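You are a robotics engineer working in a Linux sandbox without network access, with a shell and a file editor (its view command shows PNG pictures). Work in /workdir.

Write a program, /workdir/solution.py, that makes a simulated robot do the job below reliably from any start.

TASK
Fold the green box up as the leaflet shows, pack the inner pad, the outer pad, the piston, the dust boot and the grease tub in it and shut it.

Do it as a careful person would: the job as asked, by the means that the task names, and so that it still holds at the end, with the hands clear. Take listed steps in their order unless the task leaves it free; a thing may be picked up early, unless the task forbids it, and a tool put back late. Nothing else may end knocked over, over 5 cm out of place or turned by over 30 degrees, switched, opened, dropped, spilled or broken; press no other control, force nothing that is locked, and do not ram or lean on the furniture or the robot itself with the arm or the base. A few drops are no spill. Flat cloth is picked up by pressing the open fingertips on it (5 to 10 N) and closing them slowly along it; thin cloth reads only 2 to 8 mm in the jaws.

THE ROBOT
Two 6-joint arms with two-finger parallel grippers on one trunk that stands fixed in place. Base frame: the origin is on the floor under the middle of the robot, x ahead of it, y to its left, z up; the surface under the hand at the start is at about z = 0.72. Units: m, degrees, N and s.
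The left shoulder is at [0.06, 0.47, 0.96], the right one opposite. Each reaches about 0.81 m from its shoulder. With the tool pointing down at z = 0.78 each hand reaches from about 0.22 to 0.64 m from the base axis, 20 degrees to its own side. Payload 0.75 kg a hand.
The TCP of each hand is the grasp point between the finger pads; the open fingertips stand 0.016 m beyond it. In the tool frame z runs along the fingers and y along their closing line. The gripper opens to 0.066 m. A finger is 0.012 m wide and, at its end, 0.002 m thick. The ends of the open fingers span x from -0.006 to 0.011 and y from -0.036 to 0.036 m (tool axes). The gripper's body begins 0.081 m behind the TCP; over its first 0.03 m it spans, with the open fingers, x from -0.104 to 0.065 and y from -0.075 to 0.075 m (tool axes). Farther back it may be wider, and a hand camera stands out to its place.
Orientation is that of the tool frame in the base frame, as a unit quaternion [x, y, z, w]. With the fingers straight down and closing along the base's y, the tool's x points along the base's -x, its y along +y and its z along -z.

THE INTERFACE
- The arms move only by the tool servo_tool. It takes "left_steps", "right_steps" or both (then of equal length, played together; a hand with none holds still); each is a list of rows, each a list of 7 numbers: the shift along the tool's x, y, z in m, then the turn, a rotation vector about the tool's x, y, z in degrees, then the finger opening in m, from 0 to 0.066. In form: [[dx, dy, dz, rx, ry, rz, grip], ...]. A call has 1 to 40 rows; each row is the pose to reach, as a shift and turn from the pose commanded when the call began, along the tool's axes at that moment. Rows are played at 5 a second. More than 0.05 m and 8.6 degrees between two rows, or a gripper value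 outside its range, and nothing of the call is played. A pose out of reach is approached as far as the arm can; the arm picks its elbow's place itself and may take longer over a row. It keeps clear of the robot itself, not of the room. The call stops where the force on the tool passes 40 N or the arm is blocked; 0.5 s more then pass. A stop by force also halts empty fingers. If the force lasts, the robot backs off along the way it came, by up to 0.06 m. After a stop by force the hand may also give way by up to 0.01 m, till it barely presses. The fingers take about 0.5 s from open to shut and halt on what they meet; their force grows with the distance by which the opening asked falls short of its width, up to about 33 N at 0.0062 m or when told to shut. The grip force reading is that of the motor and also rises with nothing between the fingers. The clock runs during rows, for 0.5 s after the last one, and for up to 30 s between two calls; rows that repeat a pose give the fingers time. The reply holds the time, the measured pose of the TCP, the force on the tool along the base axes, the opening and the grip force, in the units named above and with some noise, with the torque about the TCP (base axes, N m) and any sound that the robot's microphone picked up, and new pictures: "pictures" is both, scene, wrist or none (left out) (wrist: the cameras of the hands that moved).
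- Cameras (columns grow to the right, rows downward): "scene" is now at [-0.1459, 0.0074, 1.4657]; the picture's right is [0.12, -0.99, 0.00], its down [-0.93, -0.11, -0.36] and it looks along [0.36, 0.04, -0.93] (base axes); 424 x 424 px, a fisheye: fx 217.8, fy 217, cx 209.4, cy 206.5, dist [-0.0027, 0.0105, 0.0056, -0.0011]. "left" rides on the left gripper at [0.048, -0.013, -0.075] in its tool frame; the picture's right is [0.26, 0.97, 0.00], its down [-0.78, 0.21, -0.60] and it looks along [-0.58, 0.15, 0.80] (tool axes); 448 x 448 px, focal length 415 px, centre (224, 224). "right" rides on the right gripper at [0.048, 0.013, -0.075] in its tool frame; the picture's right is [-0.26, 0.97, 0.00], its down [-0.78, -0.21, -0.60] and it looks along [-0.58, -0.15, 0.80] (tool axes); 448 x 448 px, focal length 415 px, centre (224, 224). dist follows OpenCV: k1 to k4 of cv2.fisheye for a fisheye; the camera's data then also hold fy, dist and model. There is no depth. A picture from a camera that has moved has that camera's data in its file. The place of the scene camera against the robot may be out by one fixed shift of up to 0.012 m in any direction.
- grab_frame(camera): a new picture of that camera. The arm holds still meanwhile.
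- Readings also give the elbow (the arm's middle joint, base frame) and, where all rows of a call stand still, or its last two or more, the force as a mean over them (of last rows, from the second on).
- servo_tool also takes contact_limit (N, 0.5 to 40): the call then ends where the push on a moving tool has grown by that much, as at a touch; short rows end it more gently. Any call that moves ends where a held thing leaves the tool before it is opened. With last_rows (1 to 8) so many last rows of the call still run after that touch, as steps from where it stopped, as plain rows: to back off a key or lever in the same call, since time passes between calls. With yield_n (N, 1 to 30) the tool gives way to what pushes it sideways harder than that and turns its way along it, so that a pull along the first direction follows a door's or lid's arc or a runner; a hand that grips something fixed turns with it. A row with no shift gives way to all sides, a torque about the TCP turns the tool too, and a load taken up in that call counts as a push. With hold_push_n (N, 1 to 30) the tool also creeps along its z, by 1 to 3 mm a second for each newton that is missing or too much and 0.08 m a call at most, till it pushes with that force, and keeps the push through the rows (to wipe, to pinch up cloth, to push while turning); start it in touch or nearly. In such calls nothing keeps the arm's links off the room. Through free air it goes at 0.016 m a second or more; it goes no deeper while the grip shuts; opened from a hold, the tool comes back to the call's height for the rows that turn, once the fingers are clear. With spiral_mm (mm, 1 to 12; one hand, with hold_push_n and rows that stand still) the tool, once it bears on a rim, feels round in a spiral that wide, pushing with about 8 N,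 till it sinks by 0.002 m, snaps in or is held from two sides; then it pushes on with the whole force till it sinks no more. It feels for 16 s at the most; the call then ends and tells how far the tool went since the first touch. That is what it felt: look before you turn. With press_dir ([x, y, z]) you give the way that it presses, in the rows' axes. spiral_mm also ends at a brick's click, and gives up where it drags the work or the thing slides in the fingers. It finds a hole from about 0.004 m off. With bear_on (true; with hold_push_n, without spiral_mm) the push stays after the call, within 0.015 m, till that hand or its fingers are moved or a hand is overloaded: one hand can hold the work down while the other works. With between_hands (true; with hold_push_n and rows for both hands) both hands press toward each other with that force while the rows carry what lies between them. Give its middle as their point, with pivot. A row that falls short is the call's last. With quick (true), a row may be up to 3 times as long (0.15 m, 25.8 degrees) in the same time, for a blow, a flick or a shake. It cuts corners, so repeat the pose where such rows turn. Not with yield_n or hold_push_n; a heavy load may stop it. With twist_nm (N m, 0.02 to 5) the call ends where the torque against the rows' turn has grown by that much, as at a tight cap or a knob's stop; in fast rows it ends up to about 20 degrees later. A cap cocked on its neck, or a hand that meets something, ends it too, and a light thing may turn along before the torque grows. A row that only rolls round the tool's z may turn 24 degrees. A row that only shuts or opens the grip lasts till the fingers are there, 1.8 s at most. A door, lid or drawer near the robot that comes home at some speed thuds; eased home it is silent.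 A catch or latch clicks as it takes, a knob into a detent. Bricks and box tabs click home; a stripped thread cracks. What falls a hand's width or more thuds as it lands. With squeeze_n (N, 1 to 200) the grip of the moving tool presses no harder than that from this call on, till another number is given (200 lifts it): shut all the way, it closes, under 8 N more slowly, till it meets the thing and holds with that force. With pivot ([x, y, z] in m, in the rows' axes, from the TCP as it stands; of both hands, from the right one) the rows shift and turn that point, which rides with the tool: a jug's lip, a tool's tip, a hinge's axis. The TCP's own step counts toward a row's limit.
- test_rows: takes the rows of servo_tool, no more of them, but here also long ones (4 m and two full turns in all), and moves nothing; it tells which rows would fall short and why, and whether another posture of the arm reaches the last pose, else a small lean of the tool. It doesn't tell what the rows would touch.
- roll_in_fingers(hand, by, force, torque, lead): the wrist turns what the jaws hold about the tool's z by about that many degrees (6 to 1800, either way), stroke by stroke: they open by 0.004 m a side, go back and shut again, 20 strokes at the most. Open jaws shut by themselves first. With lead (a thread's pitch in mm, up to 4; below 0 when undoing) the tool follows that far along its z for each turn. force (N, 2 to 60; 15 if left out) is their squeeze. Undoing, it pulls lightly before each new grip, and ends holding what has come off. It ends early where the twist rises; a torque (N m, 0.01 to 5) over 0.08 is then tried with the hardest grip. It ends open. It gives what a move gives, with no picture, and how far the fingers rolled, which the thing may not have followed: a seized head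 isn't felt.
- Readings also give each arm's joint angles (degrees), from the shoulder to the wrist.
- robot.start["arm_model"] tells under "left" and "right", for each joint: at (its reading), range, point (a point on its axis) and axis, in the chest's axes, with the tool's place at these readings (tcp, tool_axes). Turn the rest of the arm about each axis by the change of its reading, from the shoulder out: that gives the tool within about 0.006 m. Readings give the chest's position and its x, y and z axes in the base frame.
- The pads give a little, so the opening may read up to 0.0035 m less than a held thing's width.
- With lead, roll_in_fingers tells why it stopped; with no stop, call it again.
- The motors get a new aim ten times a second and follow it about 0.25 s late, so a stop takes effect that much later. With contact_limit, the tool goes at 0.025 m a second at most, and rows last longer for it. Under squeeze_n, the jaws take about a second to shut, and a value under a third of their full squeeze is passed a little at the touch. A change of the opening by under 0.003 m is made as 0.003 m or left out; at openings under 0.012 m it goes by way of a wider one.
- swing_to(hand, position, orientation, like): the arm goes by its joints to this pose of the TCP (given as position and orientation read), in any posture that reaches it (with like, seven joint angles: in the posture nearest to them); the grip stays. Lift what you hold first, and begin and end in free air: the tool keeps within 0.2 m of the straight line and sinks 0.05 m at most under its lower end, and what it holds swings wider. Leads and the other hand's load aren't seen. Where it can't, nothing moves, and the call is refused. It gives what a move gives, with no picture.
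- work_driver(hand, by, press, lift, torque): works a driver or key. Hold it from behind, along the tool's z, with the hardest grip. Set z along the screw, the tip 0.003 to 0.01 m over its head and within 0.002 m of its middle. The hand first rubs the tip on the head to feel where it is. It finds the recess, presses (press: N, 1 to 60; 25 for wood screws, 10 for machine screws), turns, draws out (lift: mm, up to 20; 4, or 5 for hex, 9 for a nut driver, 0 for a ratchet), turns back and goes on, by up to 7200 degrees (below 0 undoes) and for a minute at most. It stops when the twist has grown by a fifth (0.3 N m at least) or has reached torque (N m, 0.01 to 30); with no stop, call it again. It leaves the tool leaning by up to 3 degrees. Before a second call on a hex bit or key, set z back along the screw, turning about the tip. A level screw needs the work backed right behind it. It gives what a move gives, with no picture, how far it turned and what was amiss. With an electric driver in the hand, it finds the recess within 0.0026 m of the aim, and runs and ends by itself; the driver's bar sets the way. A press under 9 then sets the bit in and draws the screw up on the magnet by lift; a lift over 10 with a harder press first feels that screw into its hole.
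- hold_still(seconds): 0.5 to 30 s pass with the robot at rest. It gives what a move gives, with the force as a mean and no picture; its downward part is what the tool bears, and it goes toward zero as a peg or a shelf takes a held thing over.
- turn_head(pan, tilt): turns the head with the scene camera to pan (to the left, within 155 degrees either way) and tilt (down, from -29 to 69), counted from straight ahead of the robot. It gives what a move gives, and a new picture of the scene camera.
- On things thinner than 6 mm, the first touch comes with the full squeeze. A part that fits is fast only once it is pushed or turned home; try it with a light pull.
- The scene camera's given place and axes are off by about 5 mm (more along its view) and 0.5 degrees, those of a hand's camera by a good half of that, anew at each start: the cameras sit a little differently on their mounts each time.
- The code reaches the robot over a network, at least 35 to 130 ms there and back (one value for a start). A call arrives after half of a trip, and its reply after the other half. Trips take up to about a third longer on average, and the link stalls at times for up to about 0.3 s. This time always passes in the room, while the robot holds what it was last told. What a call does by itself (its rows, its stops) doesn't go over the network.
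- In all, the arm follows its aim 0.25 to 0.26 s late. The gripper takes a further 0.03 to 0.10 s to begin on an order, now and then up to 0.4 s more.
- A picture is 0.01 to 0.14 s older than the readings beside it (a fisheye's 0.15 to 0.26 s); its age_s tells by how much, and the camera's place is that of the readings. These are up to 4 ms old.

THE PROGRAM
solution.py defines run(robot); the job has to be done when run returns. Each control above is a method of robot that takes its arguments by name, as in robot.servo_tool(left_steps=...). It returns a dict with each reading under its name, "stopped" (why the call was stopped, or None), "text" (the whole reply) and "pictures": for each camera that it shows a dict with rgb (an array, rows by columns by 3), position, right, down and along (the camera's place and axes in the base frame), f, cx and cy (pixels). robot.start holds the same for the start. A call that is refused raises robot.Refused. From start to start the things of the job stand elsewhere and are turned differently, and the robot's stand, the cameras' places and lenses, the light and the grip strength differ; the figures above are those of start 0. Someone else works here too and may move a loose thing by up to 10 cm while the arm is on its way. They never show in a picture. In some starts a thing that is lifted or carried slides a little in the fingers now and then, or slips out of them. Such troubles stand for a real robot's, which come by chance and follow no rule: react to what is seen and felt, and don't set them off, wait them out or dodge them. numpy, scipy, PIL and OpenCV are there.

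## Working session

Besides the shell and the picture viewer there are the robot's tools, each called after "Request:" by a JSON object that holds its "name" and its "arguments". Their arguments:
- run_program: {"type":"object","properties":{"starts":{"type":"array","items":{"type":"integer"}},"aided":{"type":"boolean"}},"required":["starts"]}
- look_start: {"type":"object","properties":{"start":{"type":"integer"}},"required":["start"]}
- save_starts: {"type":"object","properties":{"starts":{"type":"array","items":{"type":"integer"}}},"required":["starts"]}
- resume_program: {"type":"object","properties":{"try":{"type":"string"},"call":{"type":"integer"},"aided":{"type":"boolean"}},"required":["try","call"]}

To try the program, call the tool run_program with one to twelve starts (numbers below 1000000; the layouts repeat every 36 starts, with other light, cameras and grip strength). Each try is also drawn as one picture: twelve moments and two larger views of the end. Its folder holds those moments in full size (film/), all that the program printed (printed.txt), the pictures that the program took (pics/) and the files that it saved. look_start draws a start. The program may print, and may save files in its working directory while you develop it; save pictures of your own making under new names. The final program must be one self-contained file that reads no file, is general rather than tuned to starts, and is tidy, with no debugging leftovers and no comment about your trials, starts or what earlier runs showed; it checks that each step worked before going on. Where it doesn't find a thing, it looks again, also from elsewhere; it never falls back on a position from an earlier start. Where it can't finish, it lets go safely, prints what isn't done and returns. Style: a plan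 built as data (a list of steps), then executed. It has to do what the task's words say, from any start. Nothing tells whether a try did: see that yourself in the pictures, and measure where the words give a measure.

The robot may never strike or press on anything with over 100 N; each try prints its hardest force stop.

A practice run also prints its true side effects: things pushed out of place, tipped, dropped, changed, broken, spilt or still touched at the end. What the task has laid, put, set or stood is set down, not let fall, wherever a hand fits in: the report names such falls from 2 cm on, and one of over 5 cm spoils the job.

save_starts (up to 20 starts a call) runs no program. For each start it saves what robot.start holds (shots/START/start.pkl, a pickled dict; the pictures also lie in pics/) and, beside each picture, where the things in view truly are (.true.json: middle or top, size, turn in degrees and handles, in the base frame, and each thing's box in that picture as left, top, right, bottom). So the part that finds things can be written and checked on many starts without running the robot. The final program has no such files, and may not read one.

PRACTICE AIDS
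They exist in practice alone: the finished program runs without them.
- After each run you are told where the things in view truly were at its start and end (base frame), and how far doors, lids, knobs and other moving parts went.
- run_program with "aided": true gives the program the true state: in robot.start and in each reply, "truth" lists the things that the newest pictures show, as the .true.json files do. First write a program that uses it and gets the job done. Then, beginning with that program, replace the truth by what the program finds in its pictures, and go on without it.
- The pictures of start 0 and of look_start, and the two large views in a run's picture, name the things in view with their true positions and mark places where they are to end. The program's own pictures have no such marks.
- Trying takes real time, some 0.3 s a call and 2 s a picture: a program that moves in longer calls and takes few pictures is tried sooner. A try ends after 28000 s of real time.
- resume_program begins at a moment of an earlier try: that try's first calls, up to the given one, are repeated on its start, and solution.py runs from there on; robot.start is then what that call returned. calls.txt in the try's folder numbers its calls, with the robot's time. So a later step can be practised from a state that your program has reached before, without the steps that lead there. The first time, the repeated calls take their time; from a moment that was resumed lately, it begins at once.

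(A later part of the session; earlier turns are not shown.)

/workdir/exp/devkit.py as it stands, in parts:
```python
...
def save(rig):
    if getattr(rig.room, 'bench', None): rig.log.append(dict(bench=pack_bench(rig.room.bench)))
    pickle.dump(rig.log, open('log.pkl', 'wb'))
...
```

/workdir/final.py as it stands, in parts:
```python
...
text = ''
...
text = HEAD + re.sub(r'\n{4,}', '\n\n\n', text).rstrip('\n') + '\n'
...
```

```bash
cd /workdir && tail -45 runs/078_start1035/calls.txt | cut -c1-170; ls runs/078_start1035/pics | grep png | tail -22 | tr '\n' ' '
```

```text
623 1276.1 s servo_tool
624 1278.1 s servo_tool
625 1278.1 s grab_frame
626 1278.3 s grab_frame
627 1282.1 s servo_tool
628 1285.8 s servo_tool
629 1285.8 s grab_frame
630 1286.8 s servo_tool
631 1287.6 s servo_tool
632 1289.0 s servo_tool
633 1289.7 s servo_tool
634 1290.5 s servo_tool
635 1294.3 s servo_tool
636 1296.4 s servo_tool
637 1298.6 s servo_tool
638 1301.4 s servo_tool
639 1301.5 s grab_frame
640 1303.9 s servo_tool
641 1304.0 s grab_frame
642 1306.6 s servo_tool
643 1306.7 s grab_frame
644 1310.8 s servo_tool
645 1310.8 s grab_frame
646 1311.0 s grab_frame
647 1314.8 s servo_tool
648 1316.3 s grab_frame
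649 1320.4 s servo_tool
650 1320.5 s grab_frame
651 1320.6 s grab_frame
652 1324.5 s servo_tool
653 1326.0 s grab_frame
654 1330.2 s servo_tool
655 1330.3 s grab_frame
656 1331.4 s grab_frame
657 1335.3 s servo_tool
658 1337.2 s grab_frame
659 1341.5 s servo_tool
660 1341.5 s grab_frame
661 1342.8 s grab_frame
662 1346.7 s servo_tool
663 1348.4 s grab_frame
664 1352.7 s servo_tool
665 1352.8 s grab_frame
666 1353.9 s grab_frame
667 1357.8 s servo_tool
658_left.png 662_scene.png 668_left.png 669_scene.png 672_right.png 682_right.png 684_right.png 686_scene.png 688_left.png 689_scene.png 691_scene.png 693_left.png 694_scene.png 696_scene.png 698_left.png 699_scene.png 701_scene.png 703_left.png 704_scene.png 706_scene.png 708_left.png 709_scene.png 
```

```bash
cd /workdir && ls runs/078_start1035/pics | grep png | head -75 | tr '\n' ' ' && python3 -c "
from PIL import Image
import glob
p='runs/078_start1035/pics/'
names=['672_right','682_right','684_right']
ims=[Image.open(p+n+'.png') for n in names]
W=Image.new('RGB',(448*3,448))
for i,m in enumerate(ims): W.paste(m,(448*i,0))
W.save('/tmp/v1.png')
"
```

```text
000_left.png 000_right.png 000_scene.png 003_scene.png 007_left.png 011_left.png 013_left.png 019_right.png 022_right.png 025_right.png 027_scene.png 029_right.png 032_right.png 034_right.png 038_right.png 040_left.png 043_left.png 049_right.png 068_right.png 072_right.png 089_right.png 094_right.png 111_right.png 121_right.png 126_right.png 145_right.png 150_scene.png 159_left.png 163_scene.png 171_left.png 175_scene.png 178_left.png 188_left.png 204_left.png 211_scene.png 219_left.png 224_scene.png 229_left.png 232_scene.png 236_left.png 246_left.png 262_left.png 274_left.png 281_scene.png 289_left.png 292_scene.png 295_left.png 301_left.png 307_scene.png 310_right.png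 316_right.png 324_scene.png 332_left.png 336_scene.png 344_left.png 346_scene.png 349_right.png 356_right.png 363_scene.png 371_left.png 375_scene.png 383_left.png 386_scene.png 389_left.png 395_left.png 402_scene.png 406_right.png 412_right.png 418_scene.png 421_right.png 432_right.png 439_scene.png 442_right.png 451_right.png 460_right.png 
```

View /tmp/v1.png

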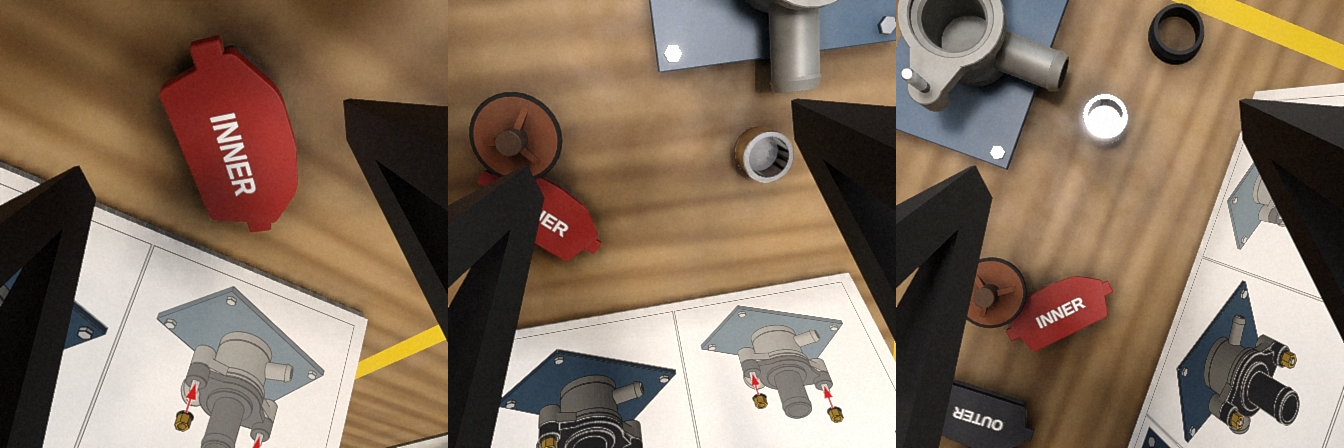

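```bash
cd /workdir && cat > /tmp/ends.py <<'E'
import sys,glob
from PIL import Image, ImageDraw
run=sys.argv[1]
ds=sorted(glob.glob(f'/workdir/runs/{run}_start*'))
W=Image.new('RGB',(400*4,400*3))
for i,d in enumerate(ds):
    m=Image.open(d+'/film.png').crop((760,600,1160,1000))
    ImageDraw.Draw(m).text((4,388),d[-9:],fill='cyan')
    W.paste(m,(400*(i%4),400*(i//4)))
W.save('/tmp/ends.png')
W=Image.new('RGB',(400*4,300*3))
for i,d in enumerate(ds):
    f=sorted(glob.glob(d+'/film/*.png'))[-1]
    m=Image.open(f); s=m.size[0]/424
    m=m.crop([int(v*s) for v in (110,130,310,280)]).resize((400,300),Image.LANCZOS)
    ImageDraw.Draw(m).text((4,288),d[-9:],fill='cyan')
    W.paste(m,(400*(i%4),300*(i//4)))
W.save('/tmp/ends2.png')
E
python3 /tmp/ends.py 078
```

```text
(no output)
```

View /tmp/ends.png

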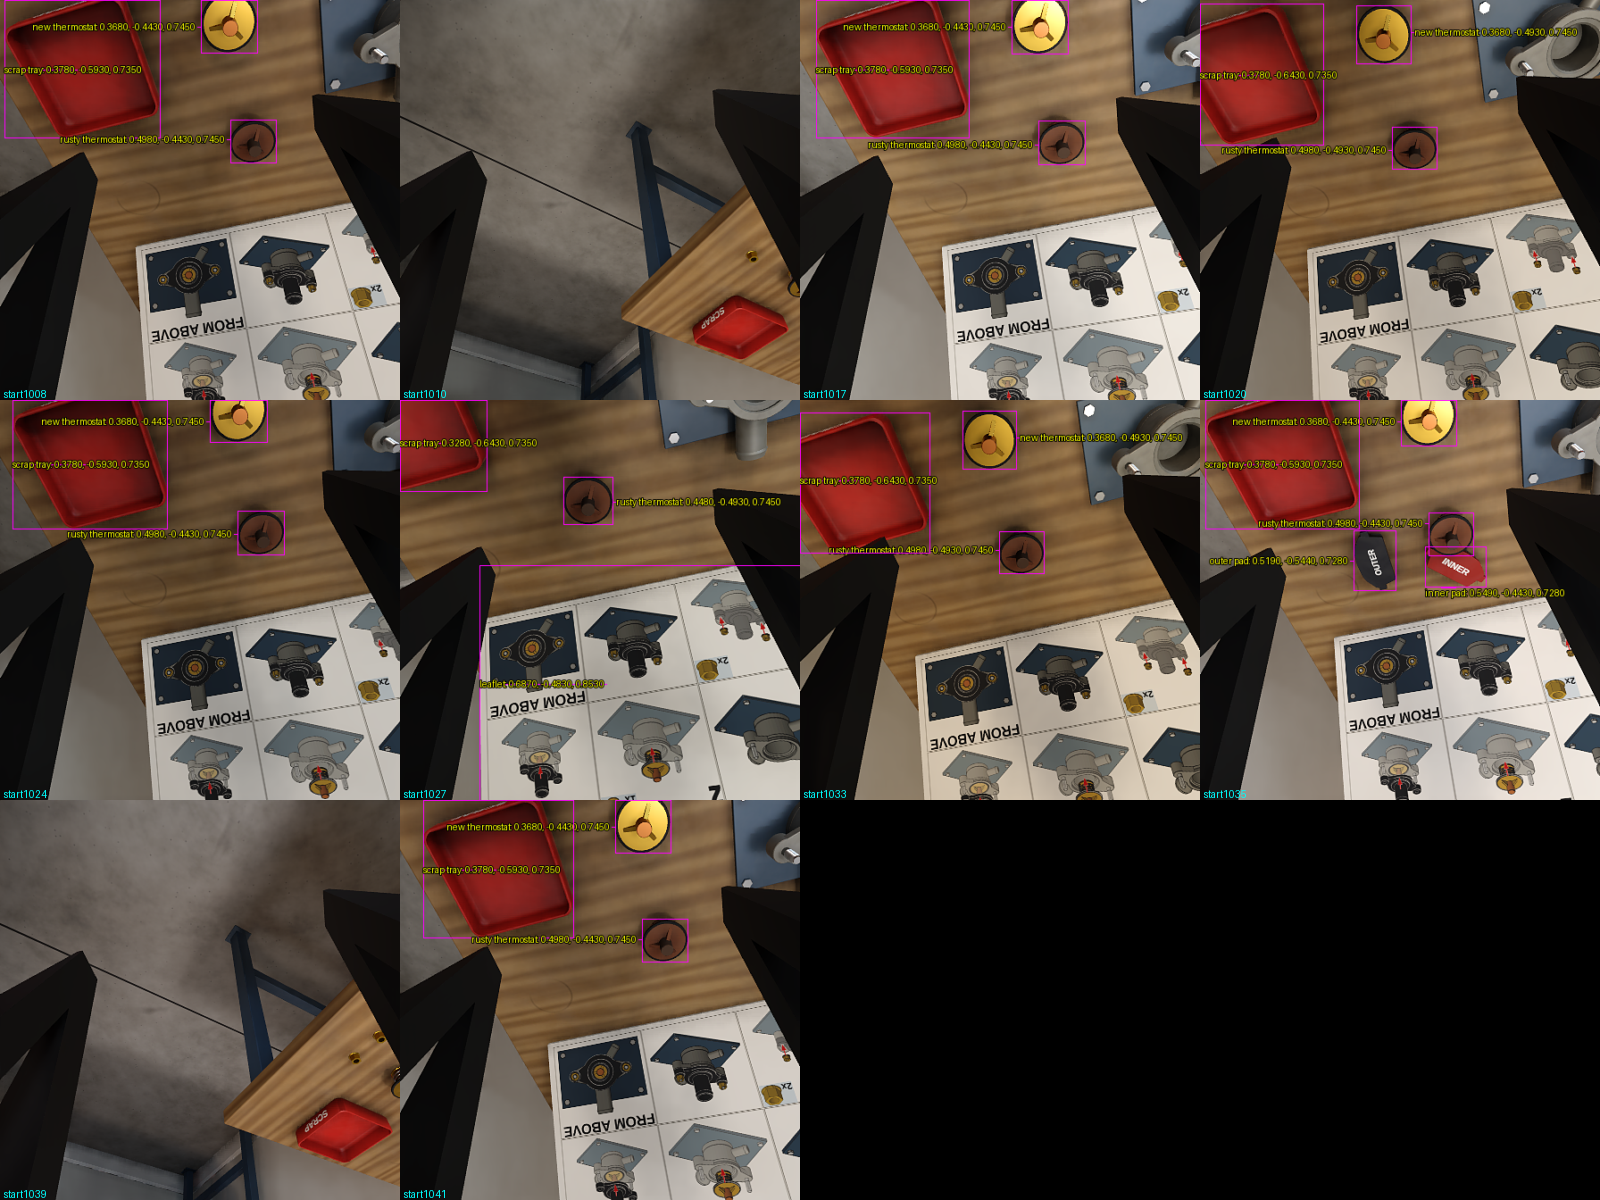

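View /tmp/ends2.png

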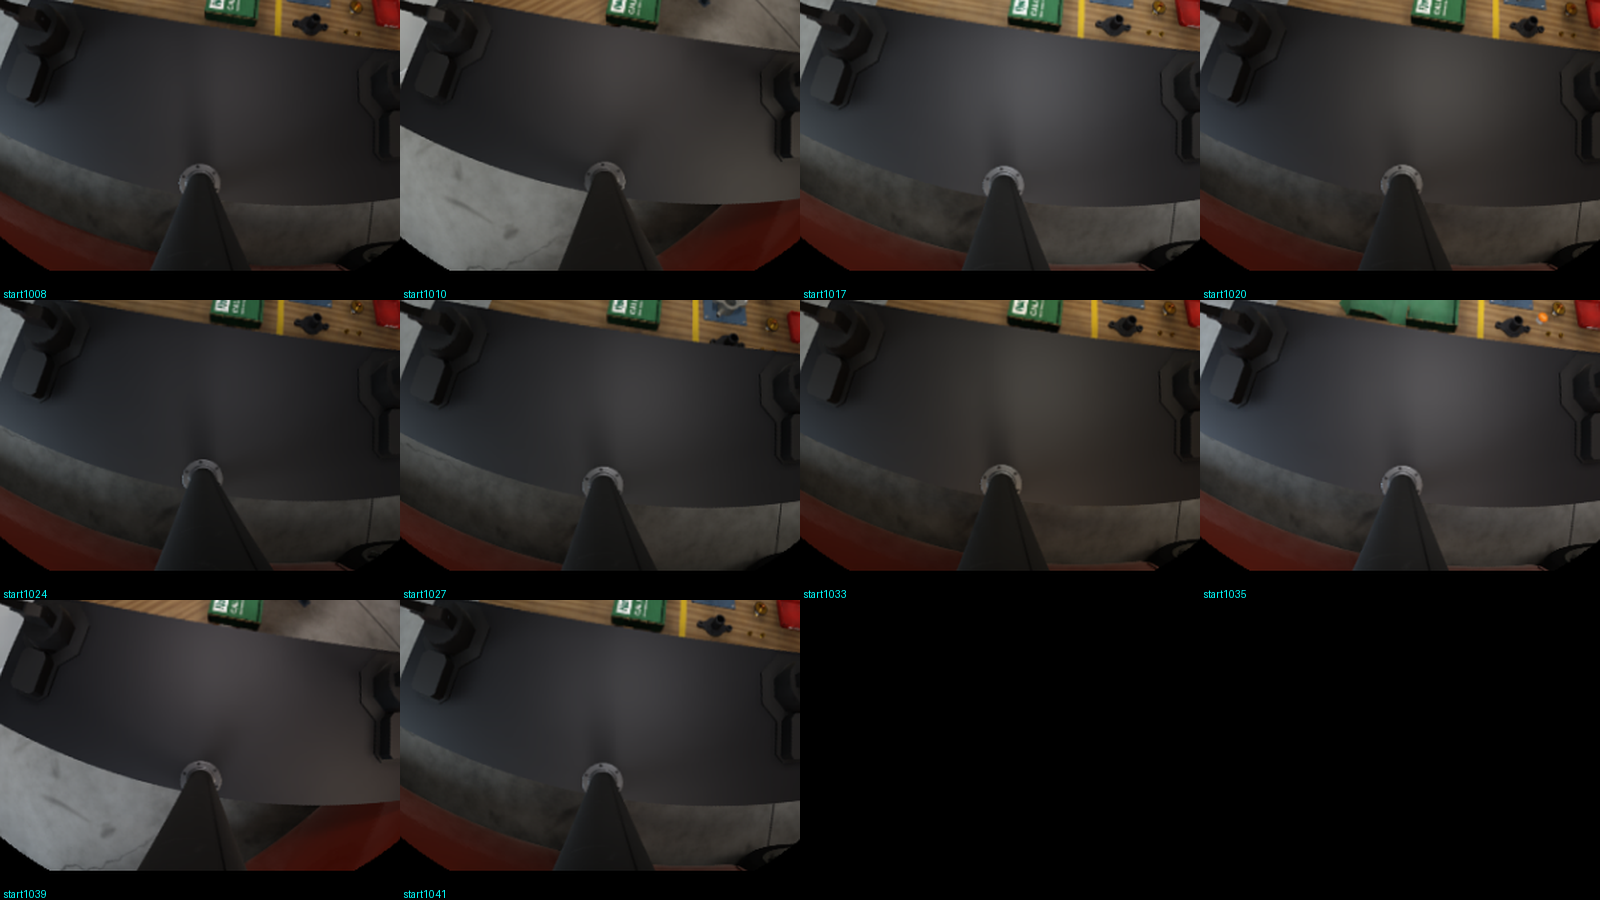

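```bash
cd /workdir && cat > /tmp/ends.py <<'E'
import sys,glob
from PIL import Image, ImageDraw
run=sys.argv[1]
ds=sorted(glob.glob(f'/workdir/runs/{run}_start*'))
W=Image.new('RGB',(320*5,(240+320)*2))
for i,d in enumerate(ds[:10]):
    f=sorted(glob.glob(d+'/film/*.png'))[-1]
    m=Image.open(f); s=m.size[0]/424
    m=m.crop([int(v*s) for v in (150,50,310,170)]).resize((320,240),Image.LANCZOS)
    ImageDraw.Draw(m).text((4,4),d[-9:],fill='red')
    W.paste(m,(320*(i%5),560*(i//5)))
    f=sorted(glob.glob(d+'/pics/*_right.png'),key=lambda n:int(n.split('/')[-1].split('_')[0]))[-1]
    W.paste(Image.open(f).resize((320,320)),(320*(i%5),560*(i//5)+240))
W.save('/tmp/ends.png')
E
python3 /tmp/ends.py 078; cat src/s_plan.py src/z_run.py; ls runs/078_start1024/pics | grep png | sort -n | tail -42 | tr '\n' ' '
```

```text
# ---------------------------------------------------------------- the plan

class Step:
    """What is to be done, at which stage, and by which action; how near the box must be to that stage and how it is held there;
    the folds that the step makes, and those that it needs."""

    def __init__(self, what, stage, action, *arguments, within=.012, holding=None, makes=None, needs=None):
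        self.what, self.stage, self.action, self.arguments = what, stage, action, arguments
        self.within, self.holding, self.makes, self.needs = within, holding, makes or {}, needs or {}


def crease_step(what, stage, name, spots, alongs, goal, linger, least):
    return Step(f'fold the {what} up', stage, crease, name, spots, alongs, goal, linger, least, holding=crease_hold, makes={name: least + 4.})


def ear_step(what, stage, name):
    return Step(f'fold the {what} in', stage, fold_ear, name, holding=ear_hold, makes={name: 90., PANELS[name][0]: 85.})


def upright_step(what, stage, name):
    return Step(f'stand the {what} upright', stage, set_upright, name, holding=upright_hold, makes={name: 90.})


SLOT_OF = {'inner pad': (-.043, -.022), 'outer pad': (-.04, .036), 'piston': (.069, .008), 'dust boot': (.033, -.026), 'grease tub': (.03, .038)}
PLAN = [
    Step('find the blank', None, get_bearings),
    Step('find the parts', None, survey),
    Step('find room for the work', None, choose_stages),
    Step('clear the parts out of the way', None, set_aside),
    crease_step('right side', 'side', 'sideR', [(-.04, -.055), (-.02, -.055)], (-.05, -.03), 158, 9, 86),
    crease_step('left side', 'ears', 'sideL', [(.02, -.05), (.04, -.055)], (.05, .03), 158, 9, 86),
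    ear_step('left back ear', 'ears', 'bearL'),
    ear_step('left front ear', 'ears', 'fearL'),
    upright_step('left side', 'ears', 'sideL'),
    ear_step('right back ear', 'front', 'bearR'),
    ear_step('right front ear', 'front', 'fearR'),
    upright_step('right side', 'front', 'sideR'),
    Step('fold the front wall up and roll the inner wall over', 'front', fold_front, holding=front_hold,
         makes={'front': 89.5, 'top': 80., 'inner': 100.}, needs={'fearL': 55, 'sideL': 85.5, 'fearR': 55, 'sideR': 85.5}),
    crease_step('left lid wing', 'wings', 'wingL', [(.04, .18), (0, .18)], (.03, .015), 154, 9, 84),
    crease_step('right lid wing', 'wings', 'wingR', [(-.04, .185), (0, .185)], (-.03, -.015), 154, 9, 84),
    crease_step('lid flap', 'wings', 'flap', [(-.06, .185), (-.03, .185)], (.06, .03), 125, 0, 50),
    *(Step(f'pack the {name}', 'lid', pack, name, SLOT_OF[name], within=.035) for name in PARTS),
    Step('shut the lid', 'lid', shut_lid, within=.035, holding=lid_hold),
]
ATTEMPTS = 6


def hands_clear(room):
    """Takes both hands out of their work, the one that only holds it last."""
    for hand in sorted(HANDS, key=lambda hand: (room.rig.arm[hand].bearing, -room.rig.arm[hand].pose[2, 3])):
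        back_off(room, hand)
        room.park(hand)


def take_stock(room, number):
    """After a trouble in a step: clears the hands, measures the box anew, and gives the number of the step to go on with."""
    step = PLAN[number]
    hands_clear(room)
    if step.stage is None:
        return number
    still_in_place(room)
    room.unsure |= set(step.needs)
    inspect(room, 'left')
    undone = [name for name, least in step.needs.items() if name not in room.unsure and room.angles[name] < least]
    room.unsure -= set(step.needs)
    return min((max(k for k in range(number) if name in PLAN[k].makes) for name in undone), default=number)


def carry_out(room, number=0):
    """Goes through the plan. Gives the number of the step that could not be done, or the plan's length."""
    failures, troubled = [0] * len(PLAN), False
    while number < len(PLAN) and failures[number] < ATTEMPTS:
        try:
            if troubled:
                number = take_stock(room, number)
            step = PLAN[number]
            room.step = number; print(f'== {number} {step.what} | call {room.rig.robot.n} t {room.rig.reply["time"]:.0f}')  # DEV
            if step.stage:
                slide(room, step.stage, step.within / (2 if failures[number] > 1 else 1))
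            step.action(room, *step.arguments)
            number, troubled = number + 1, False
            room.step = number; room.rig.wait(.5)  # DEV
        except (Trouble, room.rig.robot.Refused) as trouble:
            print(f'{PLAN[number].what}: {trouble}')
            failures[number] += 1
            troubled = True
    return number


def run(robot):
    room = Room(Rig(robot))
    done = carry_out(room)
    for _ in range(2):
        with suppress(Trouble, robot.Refused):
            hands_clear(room)
            break
    if done < len(PLAN):
        print('Not done:', '; '.join(step.what for step in PLAN[done:]) + '.')
    else:
        print('The box is folded, packed and shut.')
532_left.png 545_left.png 551_scene.png 554_left.png 561_left.png 573_left.png 580_scene.png 588_left.png 592_scene.png 600_left.png 604_scene.png 607_left.png 613_left.png 621_left.png 628_scene.png 636_left.png 640_scene.png 645_left.png 646_scene.png 649_right.png 665_right.png 666_scene.png 673_right.png 676_right.png 689_right.png 690_scene.png 693_right.png 707_right.png 708_scene.png 712_right.png 730_right.png 731_scene.png 736_right.png 755_right.png 759_right.png 776_right.png 778_left.png 782_scene.png 788_left.png 798_right.png 801_right.png 821_right.png 
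```

View /tmp/ends.png

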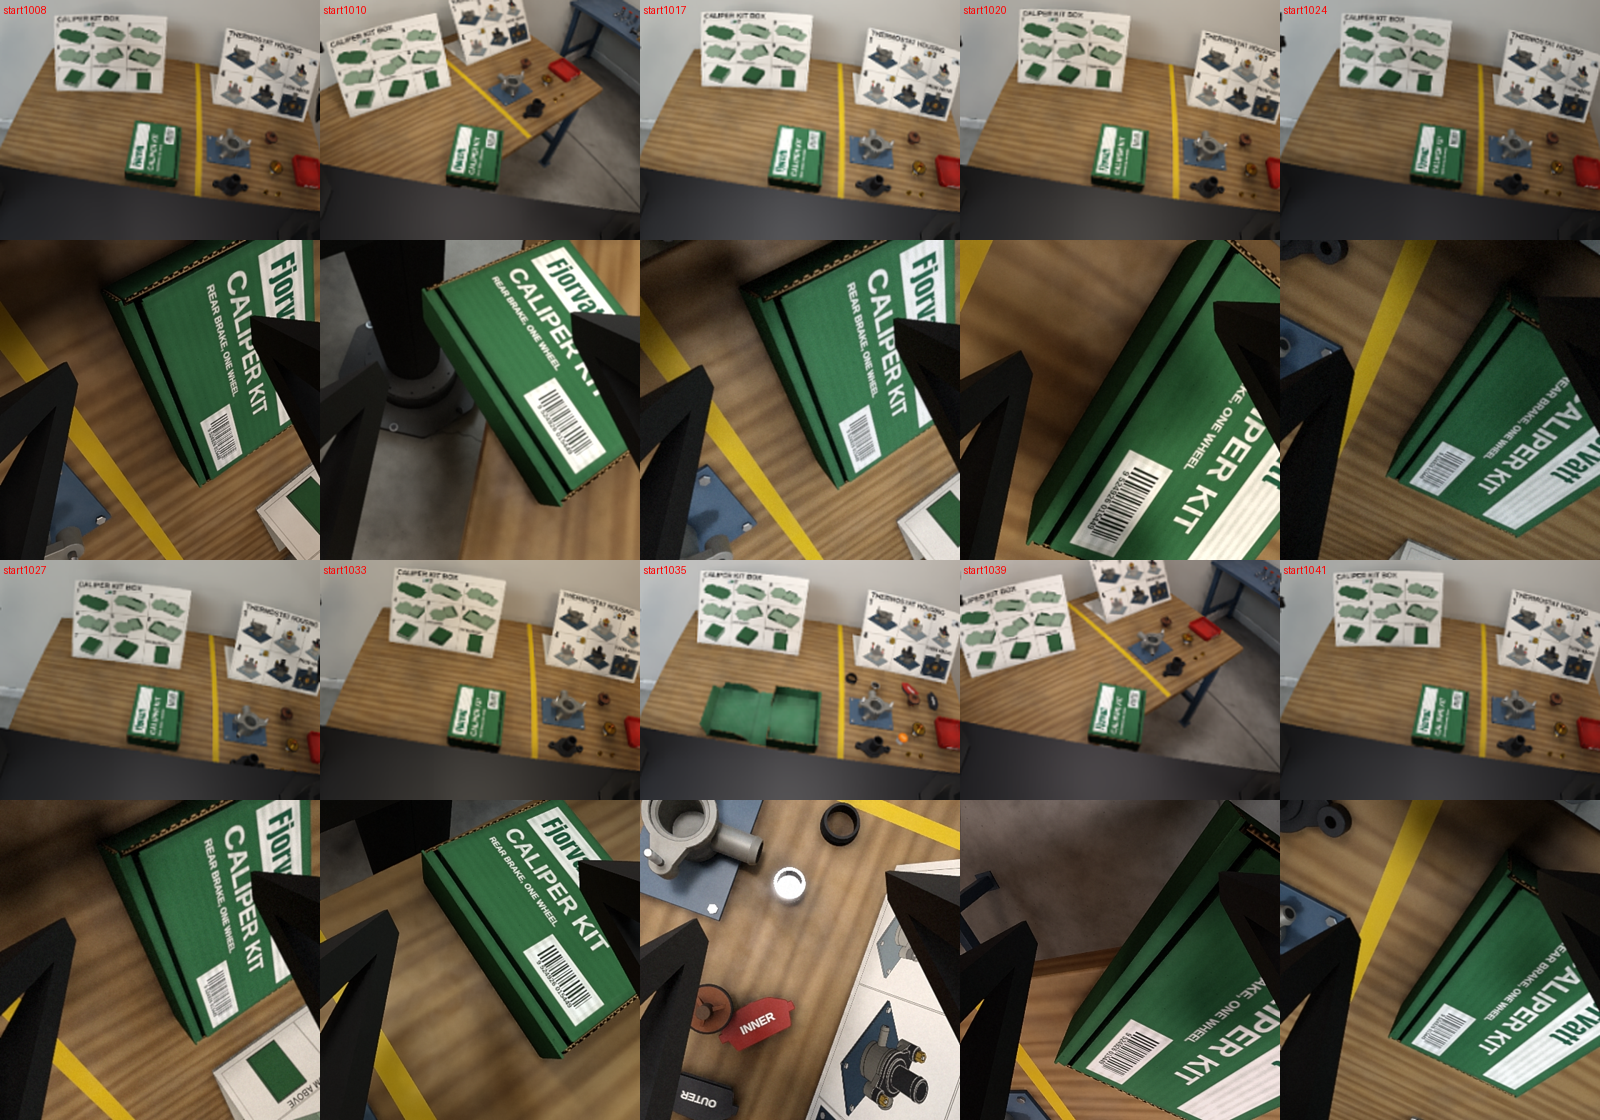

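```bash
cd /workdir && cat > /tmp/tray.py <<'E'
import sys,glob
from PIL import Image, ImageDraw
run=sys.argv[1]
ds=sorted(glob.glob(f'/workdir/runs/{run}_start*'))
W=Image.new('RGB',(320*5,320*2))
key=lambda n:int(n.split('/')[-1].split('_')[0])
for i,d in enumerate(ds[:10]):
    fs=sorted(glob.glob(d+'/pics/*.png'),key=key)
    k=max(j for j,f in enumerate(fs) if f.endswith('scene.png'))
    while not fs[k].endswith('right.png'): k-=1
    m=Image.open(fs[k]).resize((320,320))
    ImageDraw.Draw(m).text((4,4),d[-9:]+' '+fs[k].split('/')[-1],fill='cyan')
    W.paste(m,(320*(i%5),320*(i//5)))
W.save('/tmp/tray.png')
E
python3 /tmp/tray.py 078; cat src/f_map.py; sed -n 1,125p src/g_room.py
```

```text
# ---------------------------------------------------------------- a map of the bench
# Where a ray ends on bare bench, nothing stands in its way. What no such ray has passed through is taken as solid,
# up to a height not much over its width. A slender thing may have a brim, so it is widened.

def block(pose, low, high, radius=0.):
    """A solid between two corners, in the axes of a pose; its edges along z are rounded with a radius."""
    low, high = np.asarray(low, float), np.asarray(high, float)
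    return inv(pose @ frame(p=(low + high) / 2)), (high - low) / 2 - (radius, radius, 0), radius


def distances(points, solids):
    """How far each point lies outside of the nearest solid."""
    if not solids:
        return np.full(len(points), 1.)

    def joined(a, b):
        return np.hypot(np.maximum(a, 0), np.maximum(b, 0)) + np.minimum(np.maximum(a, b), 0)

    if len(points) * len(solids) > 3e5 and len(solids) > 1:
        return np.minimum(distances(points, solids[::2]), distances(points, solids[1::2]))
    T, half, radius = (np.array(column) for column in zip(*solids))
    x, y, z = np.moveaxis(np.abs(points @ T[:, :3, :3].transpose(0, 2, 1) + T[:, None, :3, 3]) - half[:, None], 2, 0)
    return joined(joined(x, y) - radius[:, None], z).min(0)


DECK = block(np.eye(4), (-.5, -.8, TABLE + .02), (.183, .8, .836))
BENCH = block(np.eye(4), (0, -1, 0), (1.2, 1, TABLE))


def blank_solids(pose):
    return [block(pose, (*outline.min(0), 0), (*outline.max(0), CARD)) for _, _, _, outline in PANELS.values()]


class Bench:
    """The bench's extent, the bare places on it, and the heights of what stands on it apart from the job's own things."""
    CORNER, CELL, SHAPE = vec(.1, -.8, TABLE), .006, (130, 260, 50)

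    def __init__(self, views, own):
        self.places = self.CORNER + self.CELL * np.moveaxis(np.indices((*self.SHAPE[:2], 1)), 0, -1)[:, :, 0]
        masks = [self.bare_pixels(view, own) for view in views]

        def shows(view, mask, points):
            P = apply(inv(view.pose), points)
            uv = view.pixels(P)
            return view.inside(uv, 0) & (P[..., 2] > .03) & (sample(mask.astype(np.float32), uv) > .9)

        def opened(mask, size):
            return cv2.morphologyEx(mask.astype(np.uint8), cv2.MORPH_OPEN, np.ones((size, size)))

        bare, seen = (np.any([shows(view, pair[k], self.places) for view, pair in zip(views, masks)], 0) for k in (0, 1))
        patches = ndimage.label(opened(bare, 6))[0]
        largest = (patches == np.bincount(patches.ravel())[1:].argmax() + 1).astype(np.uint8)
        self.top = cv2.fillConvexPoly(np.zeros_like(largest), cv2.convexHull(cv2.findNonZero(largest)), 1) > 0
        self.bare = self.top & (bare | (self.distances(own) < .008))
        standing = opened(seen & ndimage.binary_erosion(self.top, iterations=3, border_value=1) & ~self.bare, 2) > 0
        columns = self.places[standing][:, None] + np.outer(np.arange(self.SHAPE[2]), EZ * self.CELL)
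        solid = np.zeros(self.SHAPE, bool)
        solid[standing] = ~np.any([shows(view, pair[0] | (tones(view)['blue'] > .5), columns) for view, pair in zip(views, masks)], 0)
        solid[standing, :2] = True
        solid = ndimage.binary_propagation(solid & (np.arange(self.SHAPE[2]) == 0), mask=solid)
        things, count = ndimage.label(standing)
        widths = 2 * ndimage.maximum(ndimage.distance_transform_edt(standing), things, np.arange(count + 1))
        solid &= np.arange(self.SHAPE[2]) < (1.3 * widths + 3)[things][:, :, None]
        heights = np.logical_or.accumulate(solid[:, :, ::-1], 2).sum(2)
        slender = np.where((widths[things] < 6.5) & (heights > 3), heights, 0)
        heights = np.maximum(heights, ndimage.grey_dilation(slender, footprint=np.hypot(*np.indices((7, 7)) - 3) < 3.2))
        solid = np.arange(self.SHAPE[2]) < heights[:, :, None]
        self.heights, self.bare = heights * self.CELL, self.bare & (heights == 0)
        self.field = (ndimage.distance_transform_edt(~solid) - .5) * self.CELL
        self.inland = ndimage.distance_transform_edt(self.top) * self.CELL
        self.spare = ndimage.distance_transform_edt(self.bare & (self.places[..., 0] > .2)) * self.CELL

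    @staticmethod
    def bare_pixels(view, own):
        """Which pixels show bare bench, a long strip of tape or the flat blank, and which show the bench's level at all and not the robot."""
        uv = np.moveaxis(np.indices(view.light.shape[::-1], np.float32), 0, -1).transpose(1, 0, 2)
        known = (view.hidden < .5) & (np.maximum(*(-view.onto(uv, z)[..., 0] for z in (.836, .8))) < -.19)
        wood = tones(view)['wood'] > .5
        strips = cv2.connectedComponents((tones(view)['yellow'] >= .5).astype(np.uint8))[1]
        for k in np.flatnonzero(np.bincount(strips.ravel())[1:] > 30) + 1:
            sides = cv2.minAreaRect(view.onto(uv[strips == k], TABLE)[:, :2].astype(np.float32))[1]
            wood[strips == k] = max(sides) > 2.5 * min(sides)
        green = view.share > .15
        wood[green] = distances(view.onto(uv[green], TABLE), own) < .008
        size = 3 if view.dist is not None else 7
        return cv2.morphologyEx((wood & known).astype(np.uint8), cv2.MORPH_OPEN, np.ones((size, size))) > 0, known

    def distances(self, solids):
        """A map of how far each place is from some solids."""
        return distances(self.places.reshape(-1, 3), solids).reshape(self.SHAPE[:2])

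    def least(self, field, points):
        """The least value of a map under a row of points."""
        return sample(field.astype(np.float32), (points - self.CORNER)[..., 1::-1] / self.CELL).min(-1)

    def clearance(self, points):
        """How far each point is from what stands on the bench."""
        return ndimage.map_coordinates(self.field, ((points - self.CORNER) / self.CELL).T, order=1, mode='nearest')

    def support(self, point):
        """How far a place is from the bench's edge."""
        return ndimage.map_coordinates(self.inland, ((point - self.CORNER) / self.CELL)[:2, None], order=1)[0]


# ---------------------------------------------------------------- keeping clear

def _hand_balls():
    """Balls that cover a hand, in its tool axes: x, y, z, radius, and the finger that each rides on."""
    balls = [(x, y, -85, 15, 0) for x in (-10, 10) for y in range(-63, 64, 21)]
    balls += [(x, y, -79, 16, 0) for x in (33, 52) for y in (-18, 0, 18)]
    balls += [(x, 0, -114, 26, 0) for x in (-82, -56, -30)]
    balls += [(0, 0, z, radius, 0) for z, radius in ((-128, 42), (-163, 46), (-200, 44))]
    for s in (-1, 1):
        for up in (2, 8, 15, 23, 33, 45, 60):
            radius = 1.5 + .18 * up
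            balls += [(x, s * (1 + .26 * up), 16 - up, radius, s) for x in (-2.5 - .36 * up + radius, 3, 8.2 + .3 * up - radius)]
    balls = np.array(balls, float)
    return balls[:, :3] / 1000, balls[:, 3] / 1000, balls[:, 4]


BALL_POINT, BALL_RADIUS, BALL_FINGER = _hand_balls()
ARM_SHARES = np.linspace(.12, 1, 8)[:, None]
RADII = np.r_[BALL_RADIUS, .056, .056, .053, .044, .04, .04, .04, .04]
ON_FINGER = np.r_[BALL_FINGER != 0, np.zeros(len(ARM_SHARES), bool)]
NO_LOAD = np.zeros((0, 4))


def arm_balls(arm, q, width):
    """The middles of the balls that cover a hand and its forearm."""
    _, points, _ = links(arm.hand, q)
    hand = apply(arm.true_pose(q), BALL_POINT + np.outer(BALL_FINGER, EY) * width / 2)
    return np.vstack([hand, points[3] + (points[2] - points[3]) * ARM_SHARES])


class Way:
    """A point of a stroke: the tool's pose, the opening asked, the push, the length of a row on the way there,
    the opening expected, how many rows it stays, and where the box, with the other hand on it, has been slid to by then."""

    def __init__(self, pose, grip, force=(0, 0, 0), step=.025, width=None, wait=0, box=None):
        self.pose, self.grip, self.force, self.step, self.wait, self.box = pose, grip, np.asarray(force, float), step, wait, box
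        self.width = grip if width is None else width


def raised(pose, height):
    return frame(p=EZ * height) @ pose


class Room:
    """What stands on the bench, and the motions that keep clear of it."""

    def __init__(self, rig):
        self.rig = rig
        rig.room = self  # DEV
        self.box, self.angles, self.unsure = None, {}, set()
        self.bench, self.parts, self.views = None, {}, []
        self.stages, self.work_area = {}, None
        self.load = {h: NO_LOAD for h in HANDS}

    def expect(self, **angles):
        """Notes where folds should be after some work; they are unsure until a picture has shown them."""
        self.angles.update(angles)
        self.unsure |= set(angles) - {name for first in angles for name in CHAIN.get(first, ())[1:]}

    def panels(self, but=(), above=0.):
        frames = panel_frames(self.angles)
        return [block(self.box @ frames[name], (*outline.min(0), 0), (*outline.max(0), CARD))
                for name, (_, _, _, outline) in PANELS.items()
                if name not in but and self.box is not None and (outline @ frames[name][2, :2]).max() + frames[name][2, 3] > above - CARD]

    def gauge(self, hand, touch=None, beside=None):
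        """A function that tells how clear a posture is. The fingers may meet the bench and what touch names.
        The other hand is where it stands now, or at the point beside. A lid that goes along with the hand is not in its way."""
        arm, other = (self.rig.arm[h] for h in (hand, OTHER[hand]))
        others = arm_balls(other, other.joints(beside.pose), beside.width) if beside else arm_balls(other, other.q, other.width)
        fixed = [DECK] + [PARTS[name].solid(pose) for name, pose in self.parts.items() if name not in (touch or ())]
        for_body = [BENCH] + self.panels(LID if touch == LID else ())
        for_fingers = for_body if touch is None else self.panels(touch, .008)
        load = self.load[hand]

        def clearance(q, width, box=None):
            balls = arm_balls(arm, q, width)
            gaps = np.minimum(distances(balls, fixed), self.bench.clearance(balls))
            if box is not None:
                balls = apply(self.box @ inv(box), balls)
            gaps = np.minimum(gaps, (cdist(balls, others) - RADII).min(1) - .004) - RADII
            body = distances(balls[~ON_FINGER], for_body) - RADII[~ON_FINGER]
            fingers = distances(balls[ON_FINGER], for_fingers) - RADII[ON_FINGER]
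            least = min(gaps.min(), body.min(), fingers.min())
            if len(load):
                held = apply(arm.true_pose(q), load[:, :3])
                least = min(least, (np.minimum(distances(held, fixed + for_fingers), self.bench.clearance(held)) - load[:, 3]).min())
            return least
        return clearance

    def choose(self, hand, options, touch=(), beside=None, room=.012):
        """The best of some strokes, each given with a cost of its own, as (cost, stroke); the stroke is None if none will do.
        A stroke is a list of points, or a tuple of such lists."""
        arm, clearance = self.rig.arm[hand], self.gauge(hand, touch, beside)
        best = (np.inf, None)
        for cost, stroke in sorted(options, key=lambda option: option[0]):
            if cost >= best[0]:
                break
            joints, free, ways = [None], np.inf, sum(stroke, []) if isinstance(stroke, tuple) else stroke
            inland = min((self.bench.support(apply(way.pose, TIP)) for way in ways if way.force[2] < -6), default=1.)
            for way in ways:
                joints.append(arm.joints(way.pose, joints[-1]))
                free = min(free, slack(joints[-1]))
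                if free < 3.5 or joints[-1][4] * joints[1][4] < 0 or inland < .006:
                    break
            else:
                cost += 3 * max(0, 1 - free / 14) + abs(joints[1][5] - arm.goal[5]) / 1500 + 5 * max(0, 1 - inland / .03)
                gap = min(clearance(q, way.width, way.box) for q, way in zip(joints[1:], ways)) if cost < best[0] else 0
                cost += 5 * max(0, 1 - gap / room)
                if gap > .001 and cost < best[0]:
                    best = (cost, stroke)
                    self.note = f'cost {cost:.2f} slack {free:.0f} gap {gap * 1000:.0f} q {joints[1].round()}'  # DEV
        return best

    def pair(self, holder, holds, held, jobs):
        """The hold that goes best with the other hand's jobs, each given as (options, touch). Gives (cost of all, hold)."""
        costs = sorted((self.choose(holder, [option], held) for option in holds), key=lambda pair: pair[0])
        best = (np.inf, None)
        for cost, stroke in costs[:16]:
            for options, touch in jobs:
                if cost < best[0]:
                    cost += self.choose(OTHER[holder], options, touch, stroke[-1])[0]
            if cost < best[0]:
                best = (cost, stroke)
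        return best
```

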